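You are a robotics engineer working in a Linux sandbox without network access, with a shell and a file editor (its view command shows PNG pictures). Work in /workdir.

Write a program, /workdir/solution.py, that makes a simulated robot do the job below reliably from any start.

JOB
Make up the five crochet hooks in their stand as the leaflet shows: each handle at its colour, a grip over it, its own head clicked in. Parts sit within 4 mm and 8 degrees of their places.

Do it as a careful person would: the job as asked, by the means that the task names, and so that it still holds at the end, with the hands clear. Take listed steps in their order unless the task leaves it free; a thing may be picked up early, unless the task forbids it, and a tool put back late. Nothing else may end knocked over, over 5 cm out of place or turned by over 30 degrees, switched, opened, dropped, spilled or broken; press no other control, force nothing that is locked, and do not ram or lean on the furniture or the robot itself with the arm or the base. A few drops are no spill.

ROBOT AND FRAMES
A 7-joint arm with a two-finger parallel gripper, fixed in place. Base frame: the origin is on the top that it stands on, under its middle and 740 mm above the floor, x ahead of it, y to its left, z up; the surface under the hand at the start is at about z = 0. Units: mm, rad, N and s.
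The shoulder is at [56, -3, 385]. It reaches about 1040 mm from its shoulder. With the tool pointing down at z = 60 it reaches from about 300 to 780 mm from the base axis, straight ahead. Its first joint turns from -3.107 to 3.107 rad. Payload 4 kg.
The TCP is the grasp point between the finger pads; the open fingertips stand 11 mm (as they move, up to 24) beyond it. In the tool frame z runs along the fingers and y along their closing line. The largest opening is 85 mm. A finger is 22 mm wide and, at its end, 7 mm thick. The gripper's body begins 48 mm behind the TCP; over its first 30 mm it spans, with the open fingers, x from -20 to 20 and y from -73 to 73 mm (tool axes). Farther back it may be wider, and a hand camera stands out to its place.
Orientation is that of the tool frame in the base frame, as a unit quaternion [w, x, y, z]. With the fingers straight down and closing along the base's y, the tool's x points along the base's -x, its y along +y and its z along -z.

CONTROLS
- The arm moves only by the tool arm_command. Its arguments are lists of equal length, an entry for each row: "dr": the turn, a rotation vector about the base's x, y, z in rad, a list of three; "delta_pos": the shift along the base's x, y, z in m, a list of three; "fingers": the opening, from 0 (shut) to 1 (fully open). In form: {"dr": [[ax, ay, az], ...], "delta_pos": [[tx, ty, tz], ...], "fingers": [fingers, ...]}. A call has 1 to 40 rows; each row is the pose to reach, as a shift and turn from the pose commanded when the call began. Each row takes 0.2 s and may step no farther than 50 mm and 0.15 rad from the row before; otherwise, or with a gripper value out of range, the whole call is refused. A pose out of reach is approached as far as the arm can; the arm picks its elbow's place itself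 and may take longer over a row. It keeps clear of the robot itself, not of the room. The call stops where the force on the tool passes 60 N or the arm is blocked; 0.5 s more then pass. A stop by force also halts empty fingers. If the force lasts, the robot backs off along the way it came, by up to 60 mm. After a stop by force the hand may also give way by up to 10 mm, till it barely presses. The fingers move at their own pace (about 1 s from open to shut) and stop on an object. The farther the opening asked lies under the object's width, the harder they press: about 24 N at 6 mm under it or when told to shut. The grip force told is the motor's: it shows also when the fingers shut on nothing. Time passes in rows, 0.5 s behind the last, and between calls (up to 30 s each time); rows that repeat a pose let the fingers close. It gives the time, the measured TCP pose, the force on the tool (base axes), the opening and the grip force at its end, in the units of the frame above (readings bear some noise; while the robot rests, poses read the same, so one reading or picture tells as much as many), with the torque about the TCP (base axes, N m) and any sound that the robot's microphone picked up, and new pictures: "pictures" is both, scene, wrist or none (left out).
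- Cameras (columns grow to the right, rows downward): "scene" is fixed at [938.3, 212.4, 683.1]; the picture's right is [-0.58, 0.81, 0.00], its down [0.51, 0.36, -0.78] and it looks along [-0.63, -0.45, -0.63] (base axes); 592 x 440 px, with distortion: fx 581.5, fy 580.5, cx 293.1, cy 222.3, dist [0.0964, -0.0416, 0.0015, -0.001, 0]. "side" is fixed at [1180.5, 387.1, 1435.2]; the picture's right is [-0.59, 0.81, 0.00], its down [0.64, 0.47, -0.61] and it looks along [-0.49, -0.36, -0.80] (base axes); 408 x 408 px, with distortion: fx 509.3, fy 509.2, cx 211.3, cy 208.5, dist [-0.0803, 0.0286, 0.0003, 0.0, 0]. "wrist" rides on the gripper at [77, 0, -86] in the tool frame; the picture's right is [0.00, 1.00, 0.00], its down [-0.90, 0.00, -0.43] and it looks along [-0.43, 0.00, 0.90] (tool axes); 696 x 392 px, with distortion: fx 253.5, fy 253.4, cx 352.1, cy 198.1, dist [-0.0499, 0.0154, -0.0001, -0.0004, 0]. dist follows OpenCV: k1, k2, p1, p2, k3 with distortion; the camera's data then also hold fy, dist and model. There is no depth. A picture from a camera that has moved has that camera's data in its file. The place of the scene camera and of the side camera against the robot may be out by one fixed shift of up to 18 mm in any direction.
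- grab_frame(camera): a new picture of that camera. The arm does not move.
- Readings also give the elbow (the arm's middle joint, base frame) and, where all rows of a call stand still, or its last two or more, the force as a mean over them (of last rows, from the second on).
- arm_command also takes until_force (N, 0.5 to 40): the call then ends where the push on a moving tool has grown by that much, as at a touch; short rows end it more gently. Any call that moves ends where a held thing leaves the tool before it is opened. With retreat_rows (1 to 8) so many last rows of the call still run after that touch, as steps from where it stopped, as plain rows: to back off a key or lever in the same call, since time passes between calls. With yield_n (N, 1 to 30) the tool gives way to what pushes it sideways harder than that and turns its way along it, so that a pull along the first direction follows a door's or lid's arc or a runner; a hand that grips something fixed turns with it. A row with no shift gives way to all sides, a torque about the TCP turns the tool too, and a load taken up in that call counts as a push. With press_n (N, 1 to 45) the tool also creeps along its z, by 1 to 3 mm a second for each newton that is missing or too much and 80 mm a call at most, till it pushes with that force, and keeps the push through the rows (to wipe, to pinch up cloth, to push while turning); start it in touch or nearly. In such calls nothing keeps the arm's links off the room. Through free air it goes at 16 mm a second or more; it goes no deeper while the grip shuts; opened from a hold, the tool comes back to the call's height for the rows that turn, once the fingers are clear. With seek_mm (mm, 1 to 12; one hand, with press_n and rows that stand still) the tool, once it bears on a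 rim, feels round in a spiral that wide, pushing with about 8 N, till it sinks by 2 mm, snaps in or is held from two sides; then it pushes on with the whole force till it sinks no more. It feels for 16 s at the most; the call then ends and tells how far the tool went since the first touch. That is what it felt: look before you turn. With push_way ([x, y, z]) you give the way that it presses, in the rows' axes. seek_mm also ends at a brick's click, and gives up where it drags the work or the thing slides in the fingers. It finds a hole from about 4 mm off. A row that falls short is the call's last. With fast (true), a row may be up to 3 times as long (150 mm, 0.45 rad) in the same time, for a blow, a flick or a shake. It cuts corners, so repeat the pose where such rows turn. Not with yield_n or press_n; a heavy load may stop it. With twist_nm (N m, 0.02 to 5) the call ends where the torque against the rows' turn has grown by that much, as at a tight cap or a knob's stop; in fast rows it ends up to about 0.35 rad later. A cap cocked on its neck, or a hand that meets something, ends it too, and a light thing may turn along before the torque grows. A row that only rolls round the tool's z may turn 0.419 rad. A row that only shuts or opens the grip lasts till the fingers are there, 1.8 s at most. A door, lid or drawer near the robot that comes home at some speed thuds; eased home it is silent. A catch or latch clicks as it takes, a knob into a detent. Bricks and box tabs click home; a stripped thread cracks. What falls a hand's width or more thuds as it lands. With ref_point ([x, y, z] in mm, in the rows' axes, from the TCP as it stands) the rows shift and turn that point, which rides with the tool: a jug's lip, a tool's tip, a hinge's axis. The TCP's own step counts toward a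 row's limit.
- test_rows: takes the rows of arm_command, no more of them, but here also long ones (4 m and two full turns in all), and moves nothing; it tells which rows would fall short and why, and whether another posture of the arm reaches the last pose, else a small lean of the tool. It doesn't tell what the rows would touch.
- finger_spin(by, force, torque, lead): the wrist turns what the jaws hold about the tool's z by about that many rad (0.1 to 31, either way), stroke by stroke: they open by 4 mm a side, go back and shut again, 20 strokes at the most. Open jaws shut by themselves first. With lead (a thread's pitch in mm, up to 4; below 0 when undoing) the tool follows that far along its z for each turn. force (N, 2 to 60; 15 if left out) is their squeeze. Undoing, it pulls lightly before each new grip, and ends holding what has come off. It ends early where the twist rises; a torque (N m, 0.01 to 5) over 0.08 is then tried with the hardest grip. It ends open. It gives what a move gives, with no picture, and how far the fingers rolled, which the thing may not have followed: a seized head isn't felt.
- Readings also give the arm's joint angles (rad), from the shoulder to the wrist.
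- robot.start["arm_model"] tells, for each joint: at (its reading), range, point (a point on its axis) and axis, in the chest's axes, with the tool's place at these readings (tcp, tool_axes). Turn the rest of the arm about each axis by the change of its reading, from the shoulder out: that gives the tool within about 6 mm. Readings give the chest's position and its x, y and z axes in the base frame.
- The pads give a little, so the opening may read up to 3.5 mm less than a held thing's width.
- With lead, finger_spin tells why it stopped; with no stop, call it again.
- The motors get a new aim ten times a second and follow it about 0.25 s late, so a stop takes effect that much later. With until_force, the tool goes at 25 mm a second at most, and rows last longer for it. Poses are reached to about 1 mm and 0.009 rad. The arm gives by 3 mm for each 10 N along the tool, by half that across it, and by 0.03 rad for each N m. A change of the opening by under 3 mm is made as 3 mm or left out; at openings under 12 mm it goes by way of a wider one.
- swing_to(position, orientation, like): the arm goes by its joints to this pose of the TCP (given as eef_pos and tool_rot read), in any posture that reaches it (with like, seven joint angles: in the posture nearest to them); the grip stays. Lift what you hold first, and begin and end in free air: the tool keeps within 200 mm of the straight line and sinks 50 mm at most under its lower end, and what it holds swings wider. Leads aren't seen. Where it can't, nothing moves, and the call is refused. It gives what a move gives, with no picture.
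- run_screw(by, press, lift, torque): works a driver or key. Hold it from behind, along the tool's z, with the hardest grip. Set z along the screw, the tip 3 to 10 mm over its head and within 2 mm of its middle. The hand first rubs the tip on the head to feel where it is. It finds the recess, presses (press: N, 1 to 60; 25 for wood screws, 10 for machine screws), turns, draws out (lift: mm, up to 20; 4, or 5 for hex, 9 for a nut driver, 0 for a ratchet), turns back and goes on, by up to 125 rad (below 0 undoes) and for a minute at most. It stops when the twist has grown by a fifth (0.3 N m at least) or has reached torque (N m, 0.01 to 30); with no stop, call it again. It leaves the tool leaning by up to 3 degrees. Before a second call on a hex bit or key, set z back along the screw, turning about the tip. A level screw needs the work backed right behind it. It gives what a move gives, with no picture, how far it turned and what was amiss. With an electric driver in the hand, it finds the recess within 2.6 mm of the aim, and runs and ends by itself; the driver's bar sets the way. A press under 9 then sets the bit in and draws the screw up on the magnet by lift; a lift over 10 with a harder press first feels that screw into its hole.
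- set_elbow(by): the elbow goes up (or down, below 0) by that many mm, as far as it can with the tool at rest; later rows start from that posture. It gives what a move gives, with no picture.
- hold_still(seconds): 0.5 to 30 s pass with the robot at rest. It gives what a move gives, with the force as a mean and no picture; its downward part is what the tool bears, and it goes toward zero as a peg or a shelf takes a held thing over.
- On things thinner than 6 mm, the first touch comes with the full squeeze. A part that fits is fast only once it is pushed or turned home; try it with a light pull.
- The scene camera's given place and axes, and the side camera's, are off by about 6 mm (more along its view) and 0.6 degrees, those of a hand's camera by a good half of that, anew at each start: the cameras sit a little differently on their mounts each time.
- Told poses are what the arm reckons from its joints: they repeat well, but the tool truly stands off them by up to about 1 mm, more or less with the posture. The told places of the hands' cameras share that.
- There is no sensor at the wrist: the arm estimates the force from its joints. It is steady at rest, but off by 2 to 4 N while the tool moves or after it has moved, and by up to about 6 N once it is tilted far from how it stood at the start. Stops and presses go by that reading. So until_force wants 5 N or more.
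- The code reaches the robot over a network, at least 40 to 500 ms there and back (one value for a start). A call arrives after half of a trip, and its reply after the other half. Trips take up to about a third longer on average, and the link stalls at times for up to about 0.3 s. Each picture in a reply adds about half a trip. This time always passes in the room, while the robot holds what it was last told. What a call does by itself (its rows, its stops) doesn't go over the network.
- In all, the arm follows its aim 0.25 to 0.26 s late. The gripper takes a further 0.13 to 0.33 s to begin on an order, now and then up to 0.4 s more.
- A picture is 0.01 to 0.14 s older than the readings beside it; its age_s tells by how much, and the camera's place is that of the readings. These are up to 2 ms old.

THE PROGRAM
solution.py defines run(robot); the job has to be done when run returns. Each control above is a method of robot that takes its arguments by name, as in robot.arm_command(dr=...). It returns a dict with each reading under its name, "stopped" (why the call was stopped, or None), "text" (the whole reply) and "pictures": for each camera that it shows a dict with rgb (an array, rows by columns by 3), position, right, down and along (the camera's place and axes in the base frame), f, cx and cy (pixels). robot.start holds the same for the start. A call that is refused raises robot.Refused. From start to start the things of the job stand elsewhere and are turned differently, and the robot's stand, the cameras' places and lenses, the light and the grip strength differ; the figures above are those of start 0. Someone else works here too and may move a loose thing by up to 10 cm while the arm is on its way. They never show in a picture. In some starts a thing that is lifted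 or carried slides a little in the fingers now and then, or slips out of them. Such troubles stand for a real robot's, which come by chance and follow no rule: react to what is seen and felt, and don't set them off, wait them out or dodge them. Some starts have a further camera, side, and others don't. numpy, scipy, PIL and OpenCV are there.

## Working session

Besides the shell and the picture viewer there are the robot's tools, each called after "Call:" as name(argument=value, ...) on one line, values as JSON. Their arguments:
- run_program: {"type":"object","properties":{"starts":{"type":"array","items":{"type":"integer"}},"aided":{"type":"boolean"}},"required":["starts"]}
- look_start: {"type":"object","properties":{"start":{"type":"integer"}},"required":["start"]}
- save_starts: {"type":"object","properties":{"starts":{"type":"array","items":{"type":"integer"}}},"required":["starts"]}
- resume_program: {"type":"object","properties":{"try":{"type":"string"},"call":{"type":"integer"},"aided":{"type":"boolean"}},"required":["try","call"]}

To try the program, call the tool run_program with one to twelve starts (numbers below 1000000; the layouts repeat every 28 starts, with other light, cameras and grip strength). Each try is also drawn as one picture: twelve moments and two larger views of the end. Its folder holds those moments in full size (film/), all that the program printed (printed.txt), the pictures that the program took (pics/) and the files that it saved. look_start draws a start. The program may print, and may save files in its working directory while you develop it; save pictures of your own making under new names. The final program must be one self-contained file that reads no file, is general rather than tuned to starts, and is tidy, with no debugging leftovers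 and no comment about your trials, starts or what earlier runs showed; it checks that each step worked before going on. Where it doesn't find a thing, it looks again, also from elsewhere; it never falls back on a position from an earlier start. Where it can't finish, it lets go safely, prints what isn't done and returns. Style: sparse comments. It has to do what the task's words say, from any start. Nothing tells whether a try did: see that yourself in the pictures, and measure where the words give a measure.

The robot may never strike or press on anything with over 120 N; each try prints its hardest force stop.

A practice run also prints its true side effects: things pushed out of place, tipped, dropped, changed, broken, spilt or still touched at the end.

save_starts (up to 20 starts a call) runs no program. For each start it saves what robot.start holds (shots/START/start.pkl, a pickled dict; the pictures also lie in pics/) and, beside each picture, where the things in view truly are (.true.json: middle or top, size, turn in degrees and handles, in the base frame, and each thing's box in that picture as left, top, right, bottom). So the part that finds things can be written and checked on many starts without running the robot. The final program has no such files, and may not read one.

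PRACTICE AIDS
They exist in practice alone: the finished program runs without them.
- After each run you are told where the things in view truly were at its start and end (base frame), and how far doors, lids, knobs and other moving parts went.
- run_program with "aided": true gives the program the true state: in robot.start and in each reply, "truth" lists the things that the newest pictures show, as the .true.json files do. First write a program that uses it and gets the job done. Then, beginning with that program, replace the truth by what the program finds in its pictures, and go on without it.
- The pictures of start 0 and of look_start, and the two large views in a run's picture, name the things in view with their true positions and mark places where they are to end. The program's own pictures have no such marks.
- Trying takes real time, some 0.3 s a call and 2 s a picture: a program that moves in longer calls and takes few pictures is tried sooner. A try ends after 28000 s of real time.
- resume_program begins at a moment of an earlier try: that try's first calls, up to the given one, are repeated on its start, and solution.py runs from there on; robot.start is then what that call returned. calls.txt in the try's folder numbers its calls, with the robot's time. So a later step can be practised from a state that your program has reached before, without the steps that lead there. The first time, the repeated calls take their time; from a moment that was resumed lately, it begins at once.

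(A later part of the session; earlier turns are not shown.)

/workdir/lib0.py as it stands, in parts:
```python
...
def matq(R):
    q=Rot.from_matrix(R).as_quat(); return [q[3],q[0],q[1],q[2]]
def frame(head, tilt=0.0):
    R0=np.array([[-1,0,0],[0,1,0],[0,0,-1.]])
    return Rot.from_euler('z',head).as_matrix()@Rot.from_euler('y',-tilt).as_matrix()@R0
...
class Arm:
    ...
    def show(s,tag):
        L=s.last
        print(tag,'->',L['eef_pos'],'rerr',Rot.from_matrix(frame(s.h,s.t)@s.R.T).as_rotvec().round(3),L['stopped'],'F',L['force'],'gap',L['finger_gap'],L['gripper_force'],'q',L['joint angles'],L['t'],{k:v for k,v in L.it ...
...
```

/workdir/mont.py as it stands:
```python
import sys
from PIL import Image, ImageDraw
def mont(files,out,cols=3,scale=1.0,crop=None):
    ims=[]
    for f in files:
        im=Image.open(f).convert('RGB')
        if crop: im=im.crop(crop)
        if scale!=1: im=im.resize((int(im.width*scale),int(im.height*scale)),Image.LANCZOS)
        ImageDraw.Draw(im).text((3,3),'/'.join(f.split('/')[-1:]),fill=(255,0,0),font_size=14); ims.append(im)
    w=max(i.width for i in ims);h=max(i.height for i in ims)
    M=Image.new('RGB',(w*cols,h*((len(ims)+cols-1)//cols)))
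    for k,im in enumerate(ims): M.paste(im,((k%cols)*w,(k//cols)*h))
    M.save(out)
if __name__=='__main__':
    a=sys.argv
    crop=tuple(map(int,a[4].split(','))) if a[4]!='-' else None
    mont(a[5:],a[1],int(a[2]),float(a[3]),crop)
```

View /workdir/v/a.png

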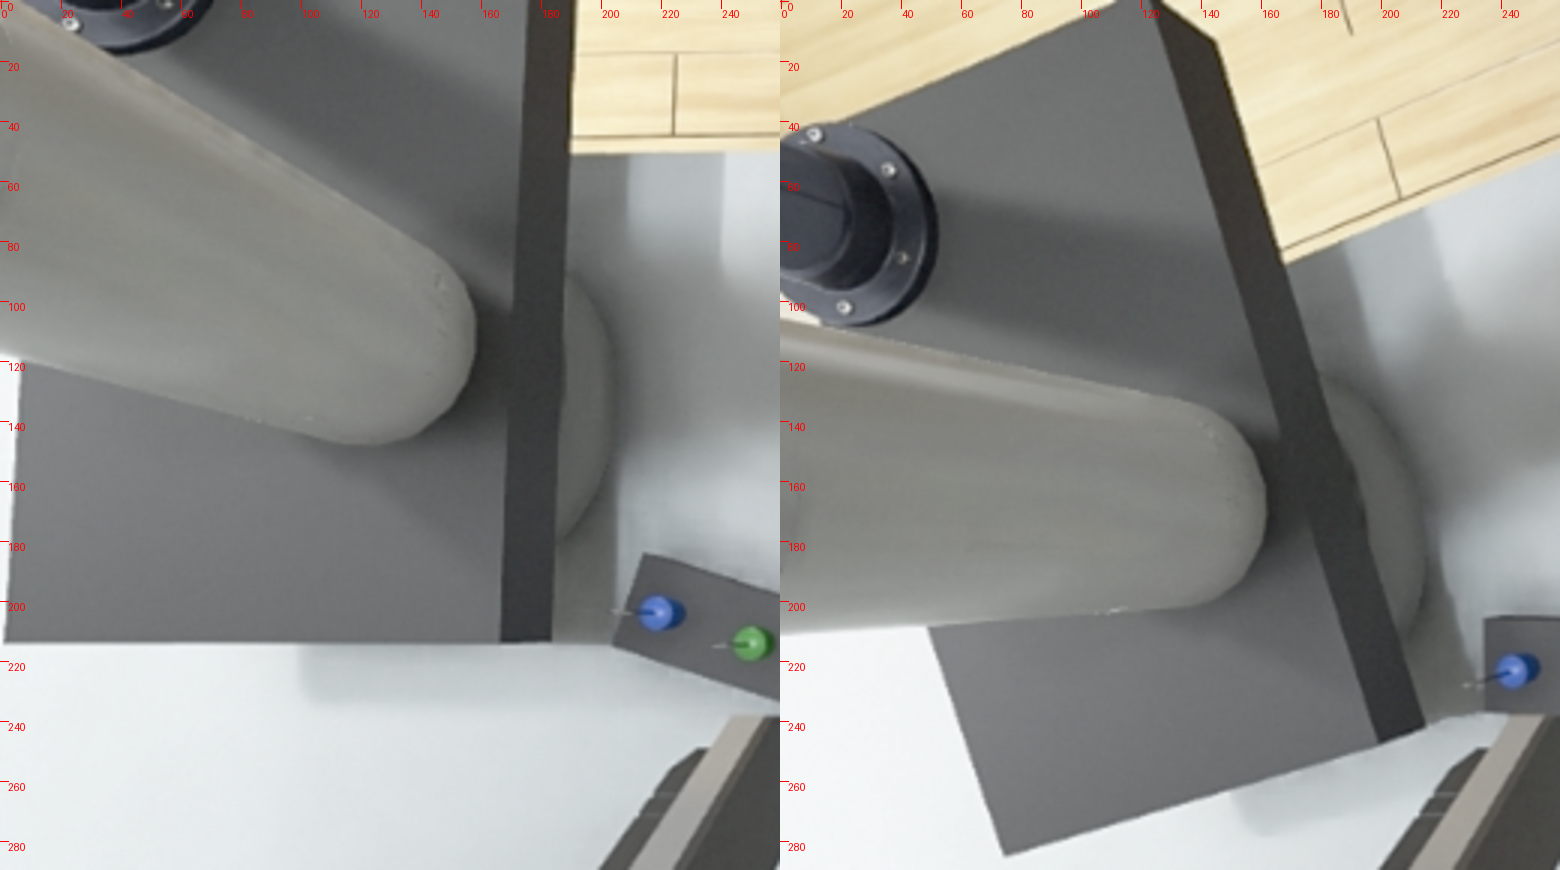

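```bash
cd /workdir/runs/005_start0/pics; ls *wrist.png | tr '\n' ' '; python3 /workdir/mont.py /workdir/v/a.png 2 1.35 - $(ls *wrist.png | sed -n '2,5p');  python3 /workdir/mont.py /workdir/v/b.png 5 2 260,130,450,392 $(ls *wrist.png | sed -n '6,30p')
```

```text
000_wrist.png 001_wrist.png 002_wrist.png 003_wrist.png 007_wrist.png 008_wrist.png 009_wrist.png 010_wrist.png 012_wrist.png 013_wrist.png 014_wrist.png 015_wrist.png 016_wrist.png 017_wrist.png 018_wrist.png 022_wrist.png 023_wrist.png 024_wrist.png 026_wrist.png 028_wrist.png 029_wrist.png 030_wrist.png 
```

View /workdir/v/a.png

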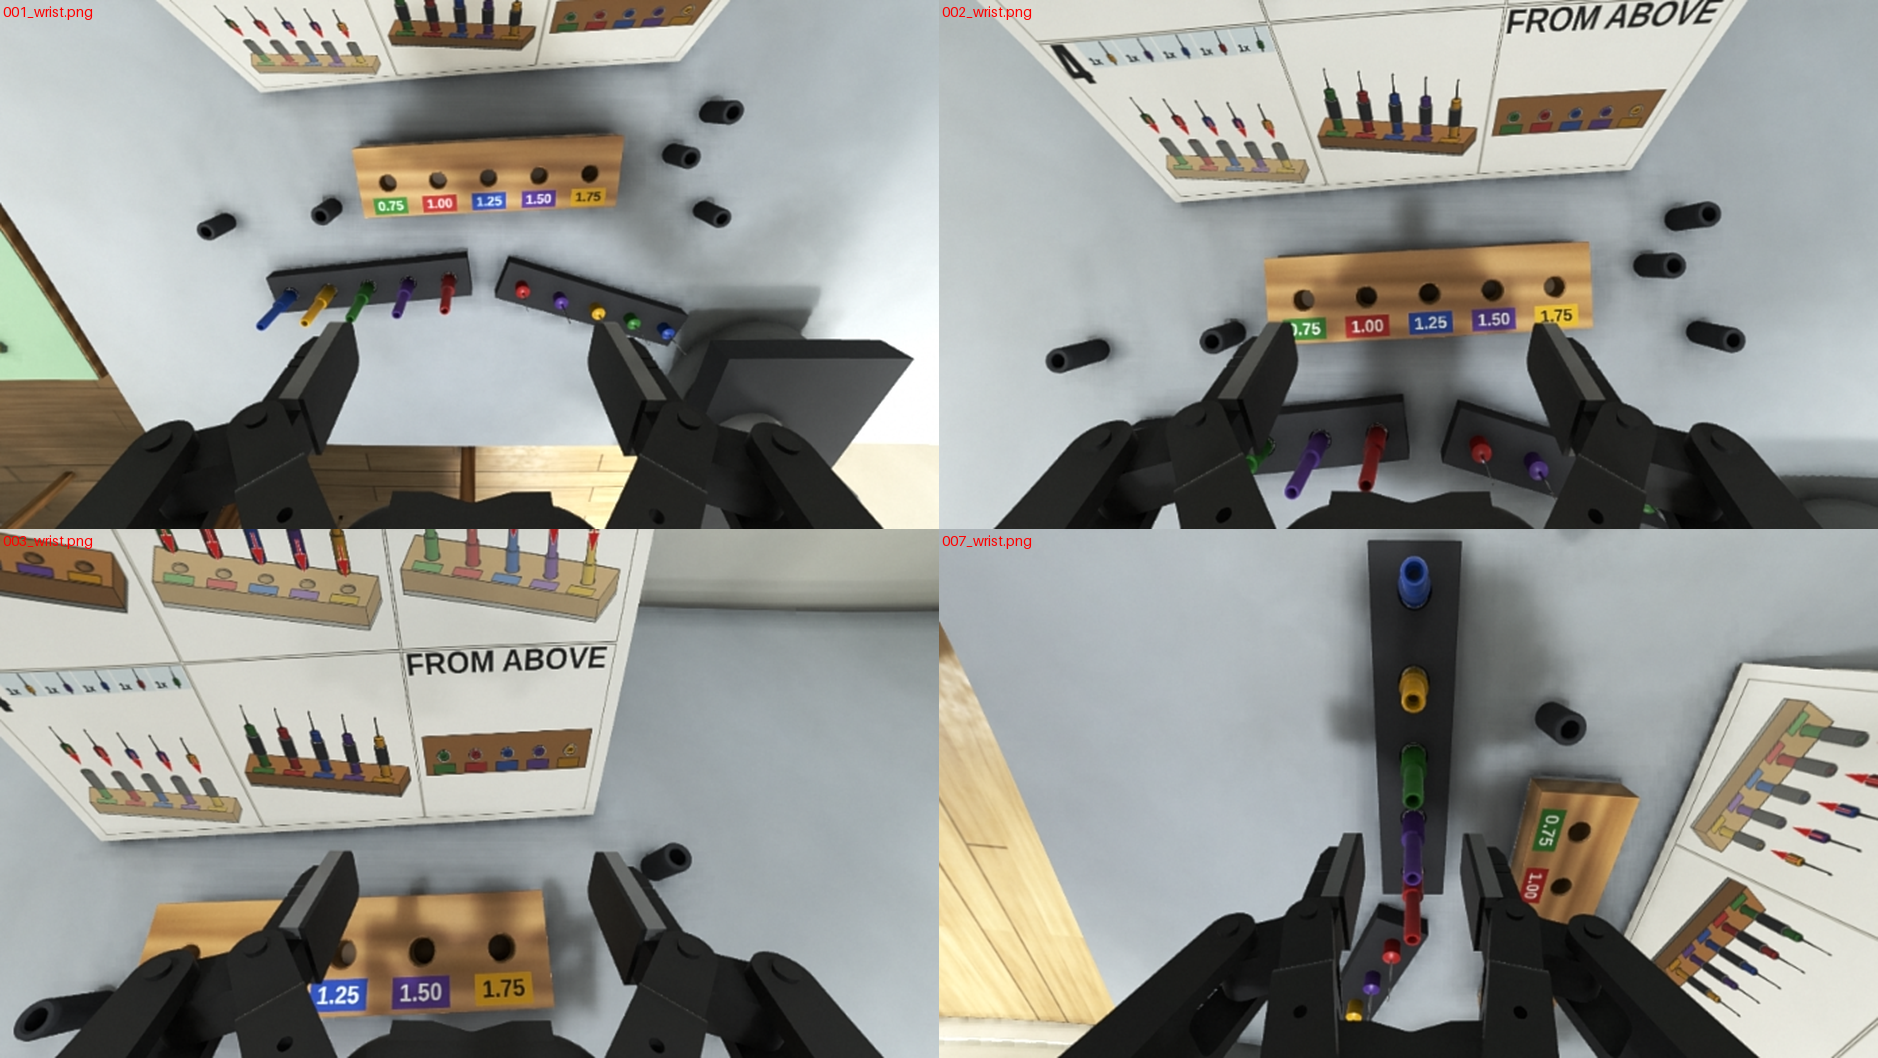

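View /workdir/v/b.png

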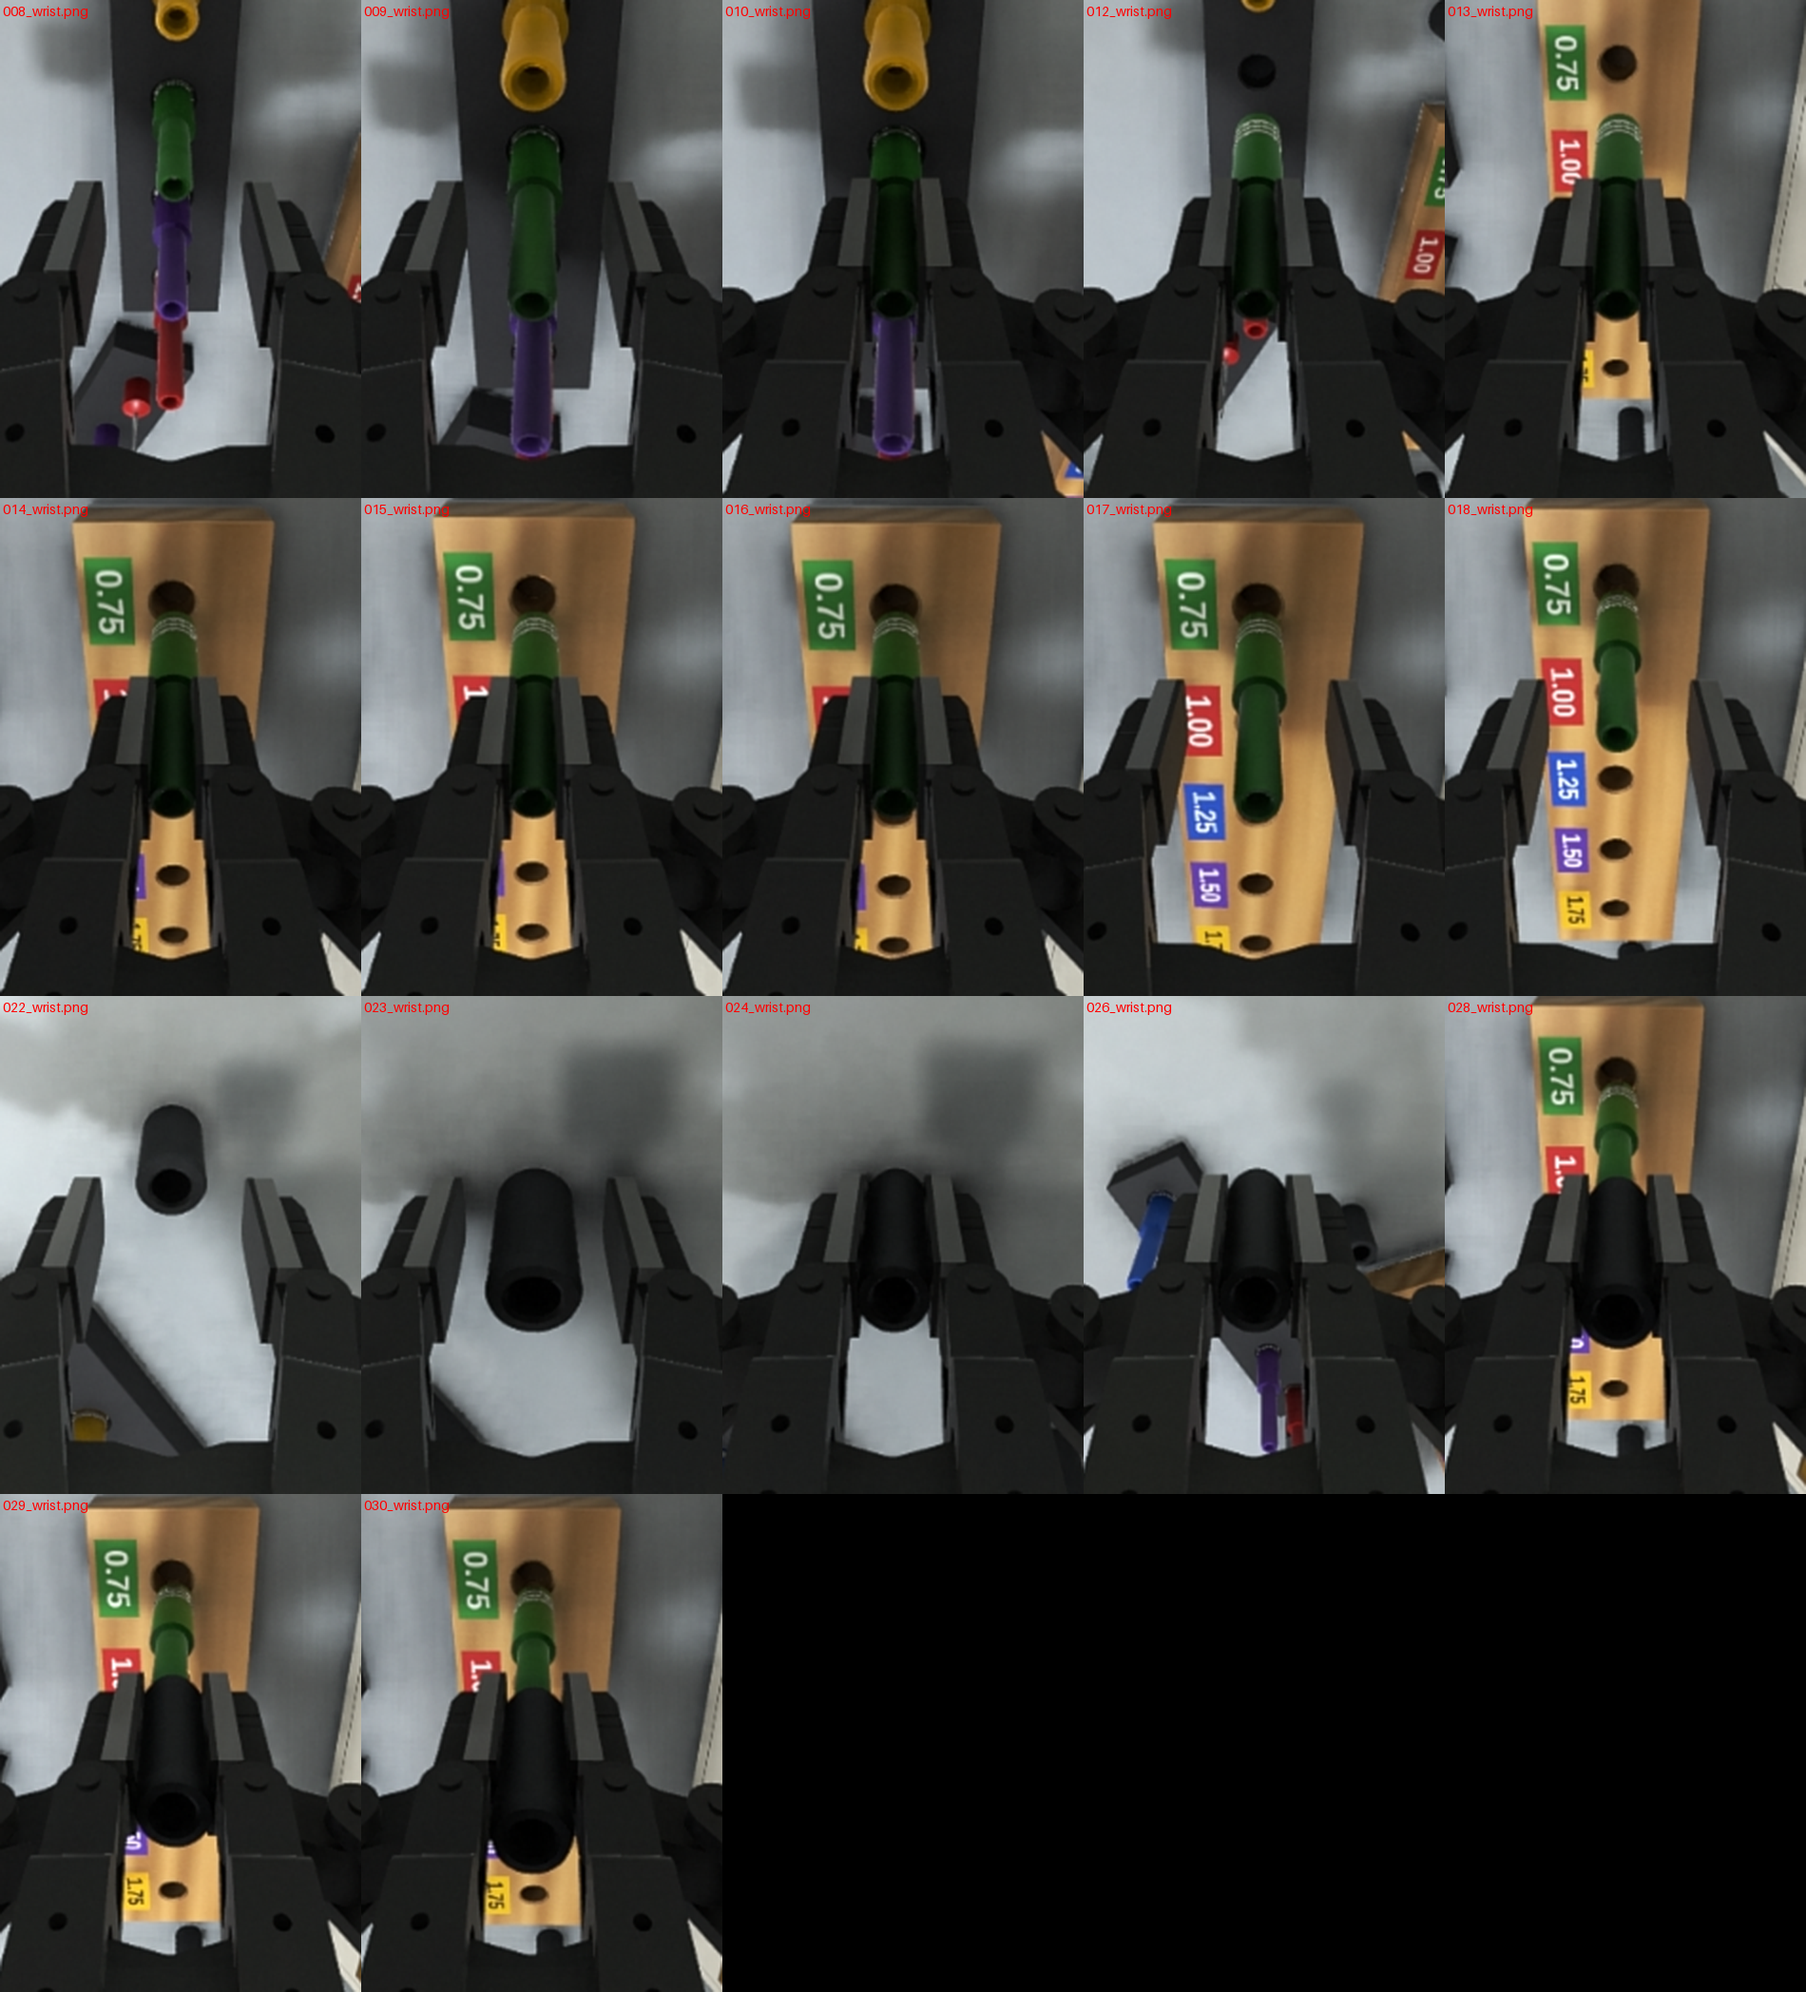

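```bash
cd /workdir; cat lib0.py > solution.py; cat >> solution.py <<'E'
def run(robot):
    a=Arm(robot); D=np.radians
    def swing(p,h,t,like):
        a.last=robot.swing_to(position=p,orientation=matq(frame(h,t)),like=like); a.h,a.t=h,t; a.show(f'swing {p}')
    def rel(d=(0,0,0),w=(0,0,0),n=1,hold=0,**k):
        d=np.array(d,float);w=np.array(w,float)
        U=[(i+1)/n for i in range(n)]+[1]*hold
        a.last=robot.arm_command(dr=[(w*u).tolist() for u in U],delta_pos=[(d*u/1000).tolist() for u in U],fingers=[a.f]*len(U),pictures='none',**k); a.show(f'rel {d} {w} {n} {hold}')
    swing([450,-250,250],D(180),0,[-0.5,0.5,0,1.6,0,1,0.3])
    print(a.last['text'])
    rel();rel();rel(hold=5)
    rel((0,0,-80),n=2);rel();rel(hold=5)
    for k in range(3): rel((0.3,0,0))
    for k in range(3): rel((-0.3,0,0))
    for k in range(3): rel((0,0.5,0))
    for k in range(3): rel((0,-0.5,0))
    rel((0,0,-30),n=3); rel((0,0,30),n=3); rel((0,0,-30),n=1);rel((0,0,30),n=1)
    rel((30,0,0),n=1);rel((-30,0,0),n=1);rel((0,30,0),n=1);rel((0,-30,0),n=1)
    rel(w=(0.005,0,0));rel(w=(-0.005,0,0));rel(w=(0,0.005,0));rel(w=(0,-0.005,0))
    swing([200,-200,150],D(130),D(20),[-0.9,0.7,0,2.4,0,0.4,0])
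    rel()
    swing([800,-250,150],D(165),D(-40),[-0.3,1.3,0,0.5,0,0.6,0])
    rel()
E
```

```text
(no output)
```

Call:
run_program(starts=[0])

```text
start 0: the program ran to its end; ended at 45 s after 35 calls; force stops 0; side effects: none; picture: runs/006_start0/film.png
truly, at the start (base frame, mm): hook stand middle [387.0, -309.0, 17.0], turned -177.0 degrees; green hook handle middle [531.0, -174.0, 49.0], turned -173.0 degrees; rubber grip middle [699.0, -252.0, 20.0], turned -168.0 degrees; red hook handle middle [432.0, -186.0, 49.0], turned -173.0 degrees; rubber grip middle [566.0, -269.0, 20.0], turned 18.0 degrees; blue hook handle middle [630.0, -163.0, 49.0], turned -173.0 degrees; rubber grip middle [185.0, -332.0, 20.0], turned 68.0 degrees; purple hook handle middle [481.0, -180.0, 49.0], turned -173.0 degrees; rubber grip middle [133.0, -269.0, 20.0], turned 156.0 degrees; yellow hook handle middle [581.0, -169.0, 49.0], turned -173.0 degrees; rubber grip middle [155.0, -375.0, 20.0], turned 159.0 degrees; green hook head middle [201.0, -131.0, 44.0], turned 162.0 degrees; red hook head middle [344.0, -177.0, 44.0], turned 162.0 degrees; blue hook head middle [153.0, -116.0, 44.0], turned 162.0 degrees; purple hook head middle [296.0, -162.0, 44.0], turned 162.0 degrees; yellow hook head middle [249.0, -146.0, 44.0], turned 162.0 degrees
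truly, at the end (base frame, mm): hook stand middle [387.0, -309.0, 17.0], turned -177.0 degrees; green hook handle middle [531.0, -174.0, 49.0], turned -173.0 degrees; rubber grip middle [699.0, -252.0, 20.0], turned -168.0 degrees; red hook handle middle [432.0, -186.0, 49.0], turned -173.0 degrees; rubber grip middle [566.0, -269.0, 20.0], turned 18.0 degrees; blue hook handle middle [630.0, -163.0, 49.0], turned -173.0 degrees; rubber grip middle [185.0, -332.0, 20.0], turned 68.0 degrees; purple hook handle middle [481.0, -180.0, 49.0], turned -173.0 degrees; rubber grip middle [133.0, -269.0, 20.0], turned 156.0 degrees; yellow hook handle middle [581.0, -169.0, 49.0], turned -173.0 degrees; rubber grip middle [155.0, -375.0, 20.0], turned 159.0 degrees; green hook head middle [201.0, -131.0, 44.0], turned 162.0 degrees; red hook head middle [344.0, -177.0, 44.0], turned 162.0 degrees; blue hook head middle [153.0, -116.0, 44.0], turned 162.0 degrees; purple hook head middle [296.0, -162.0, 44.0], turned 162.0 degrees; yellow hook head middle [249.0, -146.0, 44.0], turned 162.0 degrees
 0.12, 0.642, 0.464] 29.8 {}
rel [ 0.  0. 30.] [0. 0. 0.] 1 0 -> [450.7, -250.4, 170.1] rerr [0.    0.002 0.002] None F [0.4, 0.6, -1.1] gap 85.1 0.1 q [-0.653, 0.667, -0.12, 1.765, 0.112, 0.716, 0.473] 30.8 {}
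rel [30.  0.  0.] [0. 0. 0.] 1 0 -> [480.1, -250.0, 170.3] rerr [-0.    -0.002  0.002] None F [-0.3, 1.8, 0.7] gap 85.1 0.0 q [-0.613, 0.707, -0.115, 1.67, 0.108, 0.771, 0.445] 31.7 {}
rel [-30.   0.   0.] [0. 0. 0.] 1 0 -> [450.1, -250.0, 170.0] rerr [0.    0.002 0.002] None F [0.5, 1.9, -0.6] gap 85.1 0.0 q [-0.653, 0.665, -0.119, 1.768, 0.11, 0.714, 0.475] 32.6 {}
rel [ 0. 30.  0.] [0. 0. 0.] 1 0 -> [449.9, -219.8, 170.3] rerr [ 0.002 -0.     0.002] None F [-0.1, -0.5, 0.4] gap 85.1 0.2 q [-0.592, 0.639, -0.113, 1.822, 0.108, 0.684, 0.415] 33.5 {}
rel [  0. -30.   0.] [0. 0. 0.] 1 0 -> [449.6, -249.7, 170.1] rerr [-0.002  0.     0.002] None F [-0.2, 1.7, -0.6] gap 85.1 0.1 q [-0.653, 0.665, -0.119, 1.766, 0.108, 0.717, 0.476] 34.4 {}
rel [0. 0. 0.] [0.005 0.    0.   ] 1 0 -> [449.5, -249.8, 170.0] rerr [0.    0.    0.002] None F [-0.1, 2.1, -0.2] gap 85.1 0.0 q [-0.651, 0.665, -0.117, 1.768, 0.11, 0.716, 0.475] 35.2 {}
rel [0. 0. 0.] [-0.005  0.     0.   ] 1 0 -> [449.5, -249.8, 170.0] rerr [0.    0.    0.002] None F [-0.2, 2.1, -0.3] gap 85.1 0.1 q [-0.651, 0.665, -0.117, 1.768, 0.11, 0.716, 0.475] 36.1 {}
rel [0. 0. 0.] [0.    0.005 0.   ] 1 0 -> [449.5, -249.8, 170.0] rerr [0.    0.    0.002] None F [-0.3, 2.1, -0.2] gap 85.1 0.1 q [-0.651, 0.665, -0.117, 1.768, 0.11, 0.716, 0.475] 37.0 {}
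rel [0. 0. 0.] [ 0.    -0.005  0.   ] 1 0 -> [449.5, -249.8, 170.0] rerr [0.    0.    0.002] None F [-0.2, 2.0, -0.4] gap 85.1 0.1 q [-0.651, 0.665, -0.117, 1.768, 0.11, 0.716, 0.475] 37.8 {}
swing [200, -200, 150] -> [199.6, -199.8, 150.4] rerr [-0.003 -0.     0.004] None F [0.8, 1.5, 0.4] gap 85.1 0.0 q [-0.923, 0.593, 0.023, 2.175, 0.014, 0.724, 0.056] 39.9 {}
rel [0. 0. 0.] [0. 0. 0.] 1 0 -> [200.1, -200.0, 150.2] rerr [-0.004 -0.002  0.   ] None F [0.9, 1.3, 0.6] gap 85.1 0.2 q [-0.922, 0.595, 0.023, 2.173, 0.014, 0.726, 0.056] 40.8 {'mean force': [0.87, 1.27, 0.49]}
swing [800, -250, 150] -> [800.4, -249.6, 150.1] rerr [ 0.002 -0.001  0.003] None F [0.5, 1.4, -1.5] gap 85.1 0.0 q [-0.408, 1.023, -0.117, 1.323, 0.234, 0.106, -0.105] 44.0 {}
rel [0. 0. 0.] [0. 0. 0.] 1 0 -> [800.0, -249.9, 149.8] rerr [ 0.002 -0.001  0.003] None F [0.6, 1.4, -1.6] gap 85.1 0.0 q [-0.41, 1.023, -0.119, 1.325, 0.236, 0.105, -0.105] 44.9 {'mean force': [0.55, 1.43, -1.52]}
```

```bash
cd /workdir/runs/006_start0; grep -E "^(rel|swing)" printed.txt | head -23 | sed -e 's/gap.* q / /' -e 's/None F [^]]*\]//' -e 's/{.*//' 
```

```text
swing [450, -250, 250] -> [450.0, -250.2, 250.0] rerr [0.    0.    0.002]   [-0.672, 0.536, -0.147, 1.682, 0.093, 0.93, 0.489] 8.3 
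rel [0. 0. 0.] [0. 0. 0.] 1 0 -> [450.0, -250.1, 249.9] rerr [0.    0.    0.002]   [-0.672, 0.536, -0.147, 1.682, 0.093, 0.93, 0.489] 9.2 
rel [0. 0. 0.] [0. 0. 0.] 1 0 -> [450.0, -250.2, 250.0] rerr [0.    0.    0.002]   [-0.672, 0.536, -0.147, 1.682, 0.093, 0.93, 0.489] 10.1 
rel [0. 0. 0.] [0. 0. 0.] 1 5 -> [450.0, -250.2, 249.9] rerr [0.    0.    0.002]   [-0.672, 0.536, -0.147, 1.682, 0.093, 0.93, 0.489] 12.0 
rel [  0.   0. -80.] [0. 0. 0.] 2 0 -> [449.9, -250.1, 169.3] rerr [-0.002 -0.002  0.002]   [-0.654, 0.668, -0.122, 1.765, 0.115, 0.717, 0.471] 13.2 
rel [0. 0. 0.] [0. 0. 0.] 1 0 -> [449.7, -250.2, 170.1] rerr [0.    0.    0.002]   [-0.654, 0.667, -0.122, 1.766, 0.115, 0.716, 0.471] 14.1 
rel [0. 0. 0.] [0. 0. 0.] 1 5 -> [449.7, -250.2, 170.0] rerr [0.    0.    0.002]   [-0.654, 0.667, -0.122, 1.766, 0.115, 0.716, 0.471] 15.9 
rel [0.3 0.  0. ] [0. 0. 0.] 1 0 -> [449.7, -250.2, 170.0] rerr [0.    0.    0.002]   [-0.654, 0.667, -0.122, 1.766, 0.115, 0.716, 0.471] 16.8 
rel [0.3 0.  0. ] [0. 0. 0.] 1 0 -> [450.6, -249.6, 170.1] rerr [0.    0.    0.002]   [-0.653, 0.667, -0.122, 1.765, 0.113, 0.717, 0.469] 17.7 
rel [0.3 0.  0. ] [0. 0. 0.] 1 0 -> [450.5, -249.6, 170.1] rerr [0.    0.    0.002]   [-0.653, 0.667, -0.122, 1.765, 0.113, 0.717, 0.469] 18.6 
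rel [-0.3  0.   0. ] [0. 0. 0.] 1 0 -> [450.5, -249.6, 170.1] rerr [0.    0.    0.002]   [-0.653, 0.667, -0.122, 1.765, 0.113, 0.717, 0.469] 19.4 
rel [-0.3  0.   0. ] [0. 0. 0.] 1 0 -> [450.5, -249.6, 170.1] rerr [0.    0.    0.002]   [-0.653, 0.667, -0.122, 1.765, 0.113, 0.717, 0.469] 20.3 
rel [-0.3  0.   0. ] [0. 0. 0.] 1 0 -> [449.7, -250.4, 169.8] rerr [0.    0.    0.002]   [-0.656, 0.667, -0.122, 1.766, 0.115, 0.716, 0.471] 21.2 
rel [0.  0.5 0. ] [0. 0. 0.] 1 0 -> [449.8, -250.4, 169.9] rerr [0.    0.    0.002]   [-0.654, 0.667, -0.122, 1.766, 0.115, 0.716, 0.471] 22.0 
rel [0.  0.5 0. ] [0. 0. 0.] 1 0 -> [450.0, -248.6, 169.9] rerr [0.    0.    0.002]   [-0.653, 0.665, -0.122, 1.768, 0.113, 0.716, 0.468] 22.9 
rel [0.  0.5 0. ] [0. 0. 0.] 1 0 -> [450.1, -248.7, 170.0] rerr [0.    0.    0.002]   [-0.653, 0.665, -0.122, 1.768, 0.113, 0.716, 0.468] 23.8 
rel [ 0.  -0.5  0. ] [0. 0. 0.] 1 0 -> [450.0, -248.7, 169.9] rerr [0.    0.    0.002]   [-0.653, 0.665, -0.122, 1.768, 0.113, 0.716, 0.468] 24.6 
rel [ 0.  -0.5  0. ] [0. 0. 0.] 1 0 -> [450.0, -248.7, 169.9] rerr [0.    0.    0.002]   [-0.653, 0.665, -0.122, 1.768, 0.113, 0.716, 0.468] 25.5 
rel [ 0.  -0.5  0. ] [0. 0. 0.] 1 0 -> [450.0, -250.3, 169.9] rerr [0.    0.    0.002]   [-0.656, 0.667, -0.122, 1.766, 0.113, 0.716, 0.471] 26.4 
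rel [  0.   0. -30.] [0. 0. 0.] 3 0 -> [449.5, -249.9, 139.5] rerr [-0.002 -0.002  0.002]   [-0.648, 0.724, -0.112, 1.784, 0.122, 0.642, 0.464] 27.6 
rel [ 0.  0. 30.] [0. 0. 0.] 3 0 -> [450.1, -250.0, 170.3] rerr [0.    0.002 0.002]   [-0.654, 0.665, -0.12, 1.768, 0.113, 0.716, 0.471] 28.9 
rel [  0.   0. -30.] [0. 0. 0.] 1 0 -> [449.4, -249.5, 139.7] rerr [-0.002 -0.002  0.002]   [-0.646, 0.723, -0.11, 1.785, 0.12, 0.642, 0.464] 29.8 
rel [ 0.  0. 30.] [0. 0. 0.] 1 0 -> [450.7, -250.4, 170.1] rerr [0.    0.002 0.002]   [-0.653, 0.667, -0.12, 1.765, 0.112, 0.716, 0.473] 30.8 
```

```bash
cd /workdir
cat > lib0.py <<'E'
import numpy as np, cv2, pickle, time
from scipy.spatial.transform import Rotation as Rot
def qmat(q): return Rot.from_quat([q[1],q[2],q[3],q[0]]).as_matrix()
def matq(R):
    q=Rot.from_matrix(R).as_quat(); return [q[3],q[0],q[1],q[2]]
def frame(head, tilt=0.0):
    R0=np.array([[-1,0,0],[0,1,0],[0,0,-1.]])
    return Rot.from_euler('z',head).as_matrix()@Rot.from_euler('y',-tilt).as_matrix()@R0
def az(p): return np.arctan2(p[1],p[0]-60)
LOG=open('log.txt','w')
def log(*a): print(*a,file=LOG,flush=True)
class Arm:
    def __init__(s,robot):
        s.r=robot; s.last=robot.start; s.f=1.0; s.h=0.0; s.t=0.0; s.c=s.p; s.C=s.R
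    @property
    def p(s): return np.array(s.last['eef_pos'],float)
    @property
    def R(s): return qmat(s.last['tool_rot'])
    def show(s,tag):
        L=s.last
        log(tag,'->',L['eef_pos'],(L['stopped'] or '')[:30],'F',L['force'],'gap',L['finger_gap'],L['t'],{k:v for k,v in L.items() if not k.startswith('stopped') and k not in ('mean force','text','t','eef_pos','tool_rot','force','ft_torque','finger_gap','gripper_force','joint angles','elbow','chest position','chest axes','truth','pictures',"joints allow a turn about the tool's z of")} or '')
    def go(s,p,h=None,t=None,step=45,pictures='none',hold=0,**k):
        h=s.h if h is None else h; t=s.t if t is None else t
        p=np.array(p,float); p0=s.c
        h0=az(p0)+(s.h-az(p0))%(2*np.pi); h1=az(p)+(h-az(p))%(2*np.pi)
        n=int(max(1,np.ceil(np.linalg.norm(p-p0)/step),np.ceil((abs(h1-h0)+abs(t-s.t))/0.13)))
        dr=[];dp=[]
        for i in list(range(1,n+1))+[n]*hold:
            u=i/n; dr.append(Rot.from_matrix(frame(h0+(h1-h0)*u,s.t+(t-s.t)*u)@s.C.T).as_rotvec().tolist()); dp.append(((p-p0)*u/1000).tolist())
        s.last=s.r.arm_command(dr=dr,delta_pos=dp,fingers=[s.f]*len(dr),pictures=pictures,**k)
        s.h,s.t=h,t; s.C=frame(h,t); s.c=p
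        if s.last['stopped']:
            e=(p-p0)/np.linalg.norm(p-p0); s.c=p0+e*((s.p-p0)@e)
        s.show(f'go {p.round(1)} {k or ""}')
        return s.last
    def swing(s,p,h,t,like):
        s.last=s.r.swing_to(position=p,orientation=matq(frame(h,t)),like=like); s.h,s.t=h,t; s.c=np.array(p,float); s.C=frame(h,t); s.show(f'swing {p}')
    def grip(s,f,n=1,pictures='none'):
        s.f=f
        s.last=s.r.arm_command(dr=[[0,0,0]]*n,delta_pos=[[0,0,0]]*n,fingers=[f]*n,pictures=pictures)
        s.show(f'grip {f}')
        return s.last
    def still(s,n=3,pictures='none',**k):
        s.last=s.r.arm_command(dr=[[0,0,0]]*n,delta_pos=[[0,0,0]]*n,fingers=[s.f]*n,pictures=pictures,**k)
        s.show(f'still {k}')
    def tr(s,*names,near=None):
        for t in s.last.get('truth',[]):
            if any(n in t['name'] for n in names) and (near is None or np.linalg.norm(np.array(t['centre'][:2])-near)<40): log('   ',t['name'],t['centre'],t['yaw'],t['tilt'],t['foot_top_z'])
E
cat lib0.py > solution.py; cat >> solution.py <<'E'
def run(robot):
    a=Arm(robot); D=np.radians
    a.f=0.45
    a.go([450,-250,250],D(183),0)
    h=[531,-174]; hd=D(187)
    a.go(h+[160],hd,pictures='wrist')
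    a.go(h+[80])
    a.grip(0.0)
    a.go(h+[160],pictures='wrist')
    o=np.array([387+104*np.cos(D(3)),-309+104*np.sin(D(3))])
    a.go([*o,160],D(183),pictures='wrist')
    for dy in (3,-3,2,-2,0):
        a.go([*(o+[0,dy]),115])
        a.go([*(o+[0,dy]),70],step=10,until_force=8,pictures='wrist'); a.tr('green hook handle','stand')
        if dy: a.go([*(o+[0,dy]),115])
    a.grip(0.45,pictures='wrist'); a.tr('green hook handle')
    a.go([*o,130],pictures='wrist'); a.tr('green hook handle')
    a.go([*o,180],pictures='wrist')
    g=[699,-252]
    a.go(g+[180],D(160))
    a.go(g+[30],pictures='wrist')
    a.grip(0.0,1,pictures='wrist')
    a.go(g+[180])
    a.go([*o,180],D(183))
    a.go([*o,145],pictures='wrist')
    a.go([*o,60],step=10,until_force=8,pictures='wrist'); a.tr('green hook handle','grip',near=o)
    a.go([*o,60],step=10,until_force=15,pictures='wrist'); a.tr('green hook handle','grip',near=o)
    a.grip(0.45,pictures='wrist'); a.tr('green hook handle','grip',near=o)
    a.go([*o,130],pictures='wrist')
    a.go([*o,180],pictures='wrist')
    h=[201,-131]
    a.go(h+[180],D(162),D(20))
    a.go(h+[100],pictures='wrist')
    a.go(h+[45],until_force=8,pictures='wrist')
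    a.grip(0.0,pictures='both')
    a.go(h+[180],pictures='wrist')
    a.go([*o,180],D(183),pictures='wrist'); a.tr('green hook',near=o)
    a.go([*o,145],pictures='wrist')
    a.go([*o,100],step=10,until_force=8,pictures='wrist'); a.tr('green hook','grip',near=o)
    a.go([*o,100],step=10,until_force=15,pictures='wrist'); a.tr('green hook','grip',near=o)
    a.go([*o,100],step=10,until_force=25,pictures='wrist'); a.tr('green hook','grip',near=o)
    a.grip(0.45,pictures='wrist')
    a.go([*o,200],pictures='both'); a.tr('green hook','grip',near=o)
E
```

```text
(no output)
```

Call:
run_program(starts=[0], aided=true)

```text
start 0: the program ran to its end; ended at 76 s after 46 calls; force stops 0; side effects: none; picture: runs/007_start0/film.png
truly, at the start (base frame, mm): hook stand middle [387.0, -309.0, 17.0], turned -177.0 degrees; green hook handle middle [531.0, -174.0, 49.0], turned -173.0 degrees; rubber grip middle [699.0, -252.0, 20.0], turned -168.0 degrees; red hook handle middle [432.0, -186.0, 49.0], turned -173.0 degrees; rubber grip middle [566.0, -269.0, 20.0], turned 18.0 degrees; blue hook handle middle [630.0, -163.0, 49.0], turned -173.0 degrees; rubber grip middle [185.0, -332.0, 20.0], turned 68.0 degrees; purple hook handle middle [481.0, -180.0, 49.0], turned -173.0 degrees; rubber grip middle [133.0, -269.0, 20.0], turned 156.0 degrees; yellow hook handle middle [581.0, -169.0, 49.0], turned -173.0 degrees; rubber grip middle [155.0, -375.0, 20.0], turned 159.0 degrees; green hook head middle [201.0, -131.0, 44.0], turned 162.0 degrees; red hook head middle [344.0, -177.0, 44.0], turned 162.0 degrees; blue hook head middle [153.0, -116.0, 44.0], turned 162.0 degrees; purple hook head middle [296.0, -162.0, 44.0], turned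 162.0 degrees; yellow hook head middle [249.0, -146.0, 44.0], turned 162.0 degrees
truly, at the end (base frame, mm): hook stand middle [387.0, -308.0, 17.0], turned -177.0 degrees; green hook handle middle [491.0, -301.0, 55.0], turned -172.0 degrees; rubber grip middle [494.0, -380.0, 10.0], turned -78.0 degrees; red hook handle middle [432.0, -186.0, 49.0], turned -173.0 degrees; rubber grip middle [566.0, -269.0, 20.0], turned 18.0 degrees; blue hook handle middle [630.0, -163.0, 49.0], turned -173.0 degrees; rubber grip middle [185.0, -332.0, 20.0], turned 68.0 degrees; purple hook handle middle [481.0, -180.0, 49.0], turned -173.0 degrees; rubber grip middle [133.0, -269.0, 20.0], turned 156.0 degrees; yellow hook handle middle [581.0, -169.0, 49.0], turned -173.0 degrees; rubber grip middle [155.0, -375.0, 20.0], turned 159.0 degrees; green hook head middle [678.0, -309.0, 8.0], turned -160.0 degrees; red hook head middle [344.0, -177.0, 44.0], turned 162.0 degrees; blue hook head middle [153.0, -116.0, 44.0], turned 162.0 degrees; purple hook head middle [296.0, -162.0, 44.0], turned 162.0 degrees; yellow hook head middle [248.0, -147.0, 44.0], turned 162.0 degrees
```

```bash
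cd /workdir/runs/007_start0; cat log.txt | cut -c1-220
```

```text
go [ 450. -250.  250.]  -> [450.0, -250.3, 250.0]  F [0.6, 1.7, -0.5] gap 38.5 5.6 
go [ 531. -174.  160.]  -> [531.3, -173.4, 159.4]  F [0.6, 0.9, 0.0] gap 38.5 7.3 
go [ 531. -174.   80.]  -> [531.2, -174.0, 79.9]  F [-0.5, 0.7, -1.1] gap 38.5 8.6 
grip 0.0 -> [531.0, -174.5, 79.7]  F [0.0, 0.6, -0.8] gap 10.8 10.3 
go [ 531. -174.  160.]  -> [531.1, -174.3, 159.9]  F [-0.2, 1.6, -1.5] gap 10.8 11.3 
go [ 490.9 -303.6  160. ]  -> [490.1, -303.8, 159.9]  F [0.4, 2.5, -0.4] gap 10.8 12.9 
go [ 490.9 -300.6  115. ]  -> [491.4, -300.6, 114.9]  F [0.4, 1.2, -0.2] gap 10.8 14.1 
go [ 490.9 -300.6   70. ] {'until_force': 8} -> [490.7, -302.4, 85.8] stopped in row 5: the force on F [1.3, -1.5, -0.3] gap 10.8 16.4 
    hook stand [387.0, -309.0, 17.0] -177.0 0 [0.0, 34.0]
    green hook handle [491.0, -303.0, 55.0] -177.0 0 [12.0, 98.0]
go [ 490.9 -300.6  115. ]  -> [490.4, -300.3, 114.4]  F [0.5, 2.1, -1.3] gap 10.8 17.5 
go [ 490.9 -306.6  115. ]  -> [490.6, -306.6, 114.5]  F [0.4, 2.5, -0.9] gap 10.8 18.4 
go [ 490.9 -306.6   70. ] {'until_force': 8} -> [491.4, -307.2, 107.7] stopped in row 2: the force on F [-0.2, 2.0, 0.4] gap 10.8 19.8 
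    hook stand [387.0, -308.0, 17.0] -177.0 0 [0.0, 34.0]
    green hook handle [491.0, -308.0, 77.0] -177.0 0 [34.0, 120.0]
go [ 490.9 -306.6  115. ]  -> [490.4, -306.5, 114.4]  F [0.2, 1.1, -0.7] gap 10.8 20.8 
go [ 490.9 -301.6  115. ]  -> [491.3, -301.6, 115.5]  F [-0.1, 0.6, -1.4] gap 10.8 21.7 
go [ 490.9 -301.6   70. ] {'until_force': 8} -> [490.7, -301.8, 85.8] stopped in row 5: the force on F [-0.2, 1.7, 0.4] gap 10.8 23.9 
    hook stand [387.0, -308.0, 17.0] -177.0 0 [0.0, 34.0]
    green hook handle [491.0, -302.0, 55.0] -177.0 0 [12.0, 98.0]
go [ 490.9 -301.6  115. ]  -> [490.9, -301.5, 115.4]  F [0.6, 1.0, -1.7] gap 10.8 24.9 
go [ 490.9 -305.6  115. ]  -> [490.9, -305.3, 114.6]  F [0.2, 1.5, -0.6] gap 10.8 25.8 
go [ 490.9 -305.6   70. ] {'until_force': 8} -> [491.3, -306.0, 107.5] stopped in row 2: the force on F [-0.2, 0.8, 0.4] gap 10.8 27.2 
    hook stand [387.0, -308.0, 17.0] -177.0 0 [0.0, 34.0]
    green hook handle [492.0, -306.0, 77.0] -177.0 0 [34.0, 120.0]
go [ 490.9 -305.6  115. ]  -> [490.4, -305.2, 115.0]  F [0.4, 0.8, -0.5] gap 10.8 28.2 
go [ 490.9 -303.6  115. ]  -> [490.9, -303.8, 114.7]  F [0.6, 0.4, -0.2] gap 10.8 29.1 
go [ 490.9 -303.6   70. ] {'until_force': 8} -> [490.8, -302.6, 105.0] stopped in row 3: the force on F [0.2, 1.4, 0.5] gap 10.8 30.6 
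    hook stand [387.0, -308.0, 17.0] -177.0 0 [0.0, 34.0]
    green hook handle [491.0, -303.0, 74.0] -177.0 0 [31.0, 117.0]
grip 0.45 -> [490.8, -304.1, 105.1]  F [0.8, 1.8, 0.8] gap 38.7 32.2 
    green hook handle [491.0, -301.0, 55.0] -172.0 0 [12.0, 98.0]
go [ 490.9 -303.6  130. ]  -> [490.6, -303.7, 130.3]  F [0.9, 1.3, -0.2] gap 38.7 33.2 
    green hook handle [491.0, -301.0, 55.0] -172.0 0 [12.0, 98.0]
go [ 490.9 -303.6  180. ]  -> [490.5, -303.8, 180.5]  F [-0.3, 1.4, -0.6] gap 38.7 34.3 
go [ 699. -252.  180.]  -> [699.0, -252.4, 180.1]  F [-0.1, 1.4, 0.1] gap 38.7 36.9 
go [ 699. -252.   30.]  -> [699.5, -252.5, 31.0]  F [0.0, 1.4, -0.4] gap 38.7 39.1 
grip 0.0 -> [699.4, -252.3, 30.5]  F [-0.6, 2.1, -0.1] gap 16.5 40.5 
go [ 699. -252.  180.]  -> [698.8, -251.5, 180.0]  F [-0.5, 1.8, -1.2] gap 16.5 42.1 
go [ 490.9 -303.6  180. ]  -> [491.5, -303.9, 179.5]  F [0.5, 2.0, 0.2] gap 16.5 44.5 
go [ 490.9 -303.6  145. ]  -> [491.2, -303.1, 145.6]  F [0.2, 1.6, -1.4] gap 16.5 46.1 
go [ 490.9 -303.6   60. ] {'until_force': 8} -> [491.5, -304.0, 128.4] stopped in row 3: the force on F [0.7, 2.6, -0.3] gap 16.5 48.1 
    green hook handle [491.0, -301.0, 55.0] -172.0 0 [12.0, 98.0]
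    rubber grip [491.0, -304.0, 118.0] -145.0 0 [98.0, 137.0]
go [ 490.9 -303.6   60. ] {'until_force': 15} -> [493.7, -305.9, 128.5] stopped in row 2: the force on F [0.2, 0.8, 0.2] gap 16.5 49.6 
    green hook handle [491.0, -301.0, 55.0] -172.0 0 [12.0, 98.0]
    rubber grip [493.0, -306.0, 118.0] -145.0 0 [98.0, 138.0]
grip 0.45 -> [493.7, -305.8, 128.4]  F [0.3, 0.8, -1.0] gap 38.5 51.2 
    green hook handle [491.0, -301.0, 55.0] -172.0 1 [12.0, 98.0]
    rubber grip [495.0, -310.0, 115.0] -145.0 18 [93.0, 138.0]
go [ 490.9 -303.6  130. ]  -> [493.8, -305.8, 129.5]  F [0.2, 1.4, -1.5] gap 38.5 52.2 
go [ 490.9 -303.6  180. ]  -> [493.2, -305.5, 179.7]  F [0.4, 1.9, -1.6] gap 38.5 53.3 {'heard': 'thud'}
go [ 201. -131.  180.]  -> [203.2, -132.9, 179.4]  F [0.5, 0.9, -0.1] gap 38.5 55.8 
go [ 201. -131.  100.]  -> [202.9, -132.7, 99.7]  F [0.6, 1.7, 0.2] gap 38.5 56.9 
go [ 201. -131.   45.] {'until_force': 8} -> [203.6, -133.2, 47.2] stopped in row 2: the force on F [1.7, 0.7, 1.7] gap 38.5 60.2 
grip 0.0 -> [203.5, -132.4, 48.6]  F [2.2, 3.2, 3.7] gap 16.1 62.2 
go [ 201. -131.  180.]  -> [203.8, -132.8, 180.1]  F [0.1, 0.3, -1.0] gap 16.1 63.8 
go [ 490.9 -303.6  180. ]  -> [493.2, -305.2, 178.9]  F [-0.4, 0.7, -0.3] gap 16.1 66.2 
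    green hook handle [491.0, -302.0, 55.0] -172.0 0 [12.0, 98.0]
    green hook head [490.0, -305.0, 175.0] -177.0 0 [140.0, 209.0]
go [ 490.9 -303.6  145. ]  -> [493.4, -305.4, 144.9]  F [-0.4, 0.4, 0.2] gap 16.1 67.3 
go [ 490.9 -303.6  100. ] {'until_force': 8} -> [494.6, -306.2, 136.4] stopped in row 3: the force on F [1.1, 0.8, 1.5] gap 16.1 68.9 
    green hook handle [491.0, -302.0, 55.0] -172.0 0 [12.0, 98.0]
    green hook head [492.0, -307.0, 132.0] -177.0 0 [98.0, 166.0]
go [ 490.9 -303.6  100. ] {'until_force': 15} -> [495.4, -308.0, 135.3] stopped in row 2: the force on F [1.5, 1.1, -0.2] gap 16.1 70.5 
    green hook handle [491.0, -301.0, 55.0] -172.0 0 [12.0, 98.0]
    green hook head [493.0, -308.0, 132.0] -177.0 1 [98.0, 166.0]
go [ 490.9 -303.6  100. ] {'until_force': 25} -> [499.1, -310.5, 122.8] stopped in row 4: the force on F [-0.6, 0.4, -0.7] gap 16.1 72.7 
    green hook handle [491.0, -301.0, 55.0] -172.0 0 [12.0, 98.0]
    green hook head [497.0, -311.0, 120.0] -177.0 2 [86.0, 155.0]
grip 0.45 -> [499.1, -310.5, 122.8]  F [-0.8, 0.3, -1.1] gap 38.7 74.2 
go [ 490.9 -303.6  200. ]  -> [498.6, -309.7, 200.1]  F [-0.1, 0.7, -1.3] gap 38.7 75.4 
    green hook handle [491.0, -301.0, 55.0] -172.0 0 [12.0, 98.0]
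```

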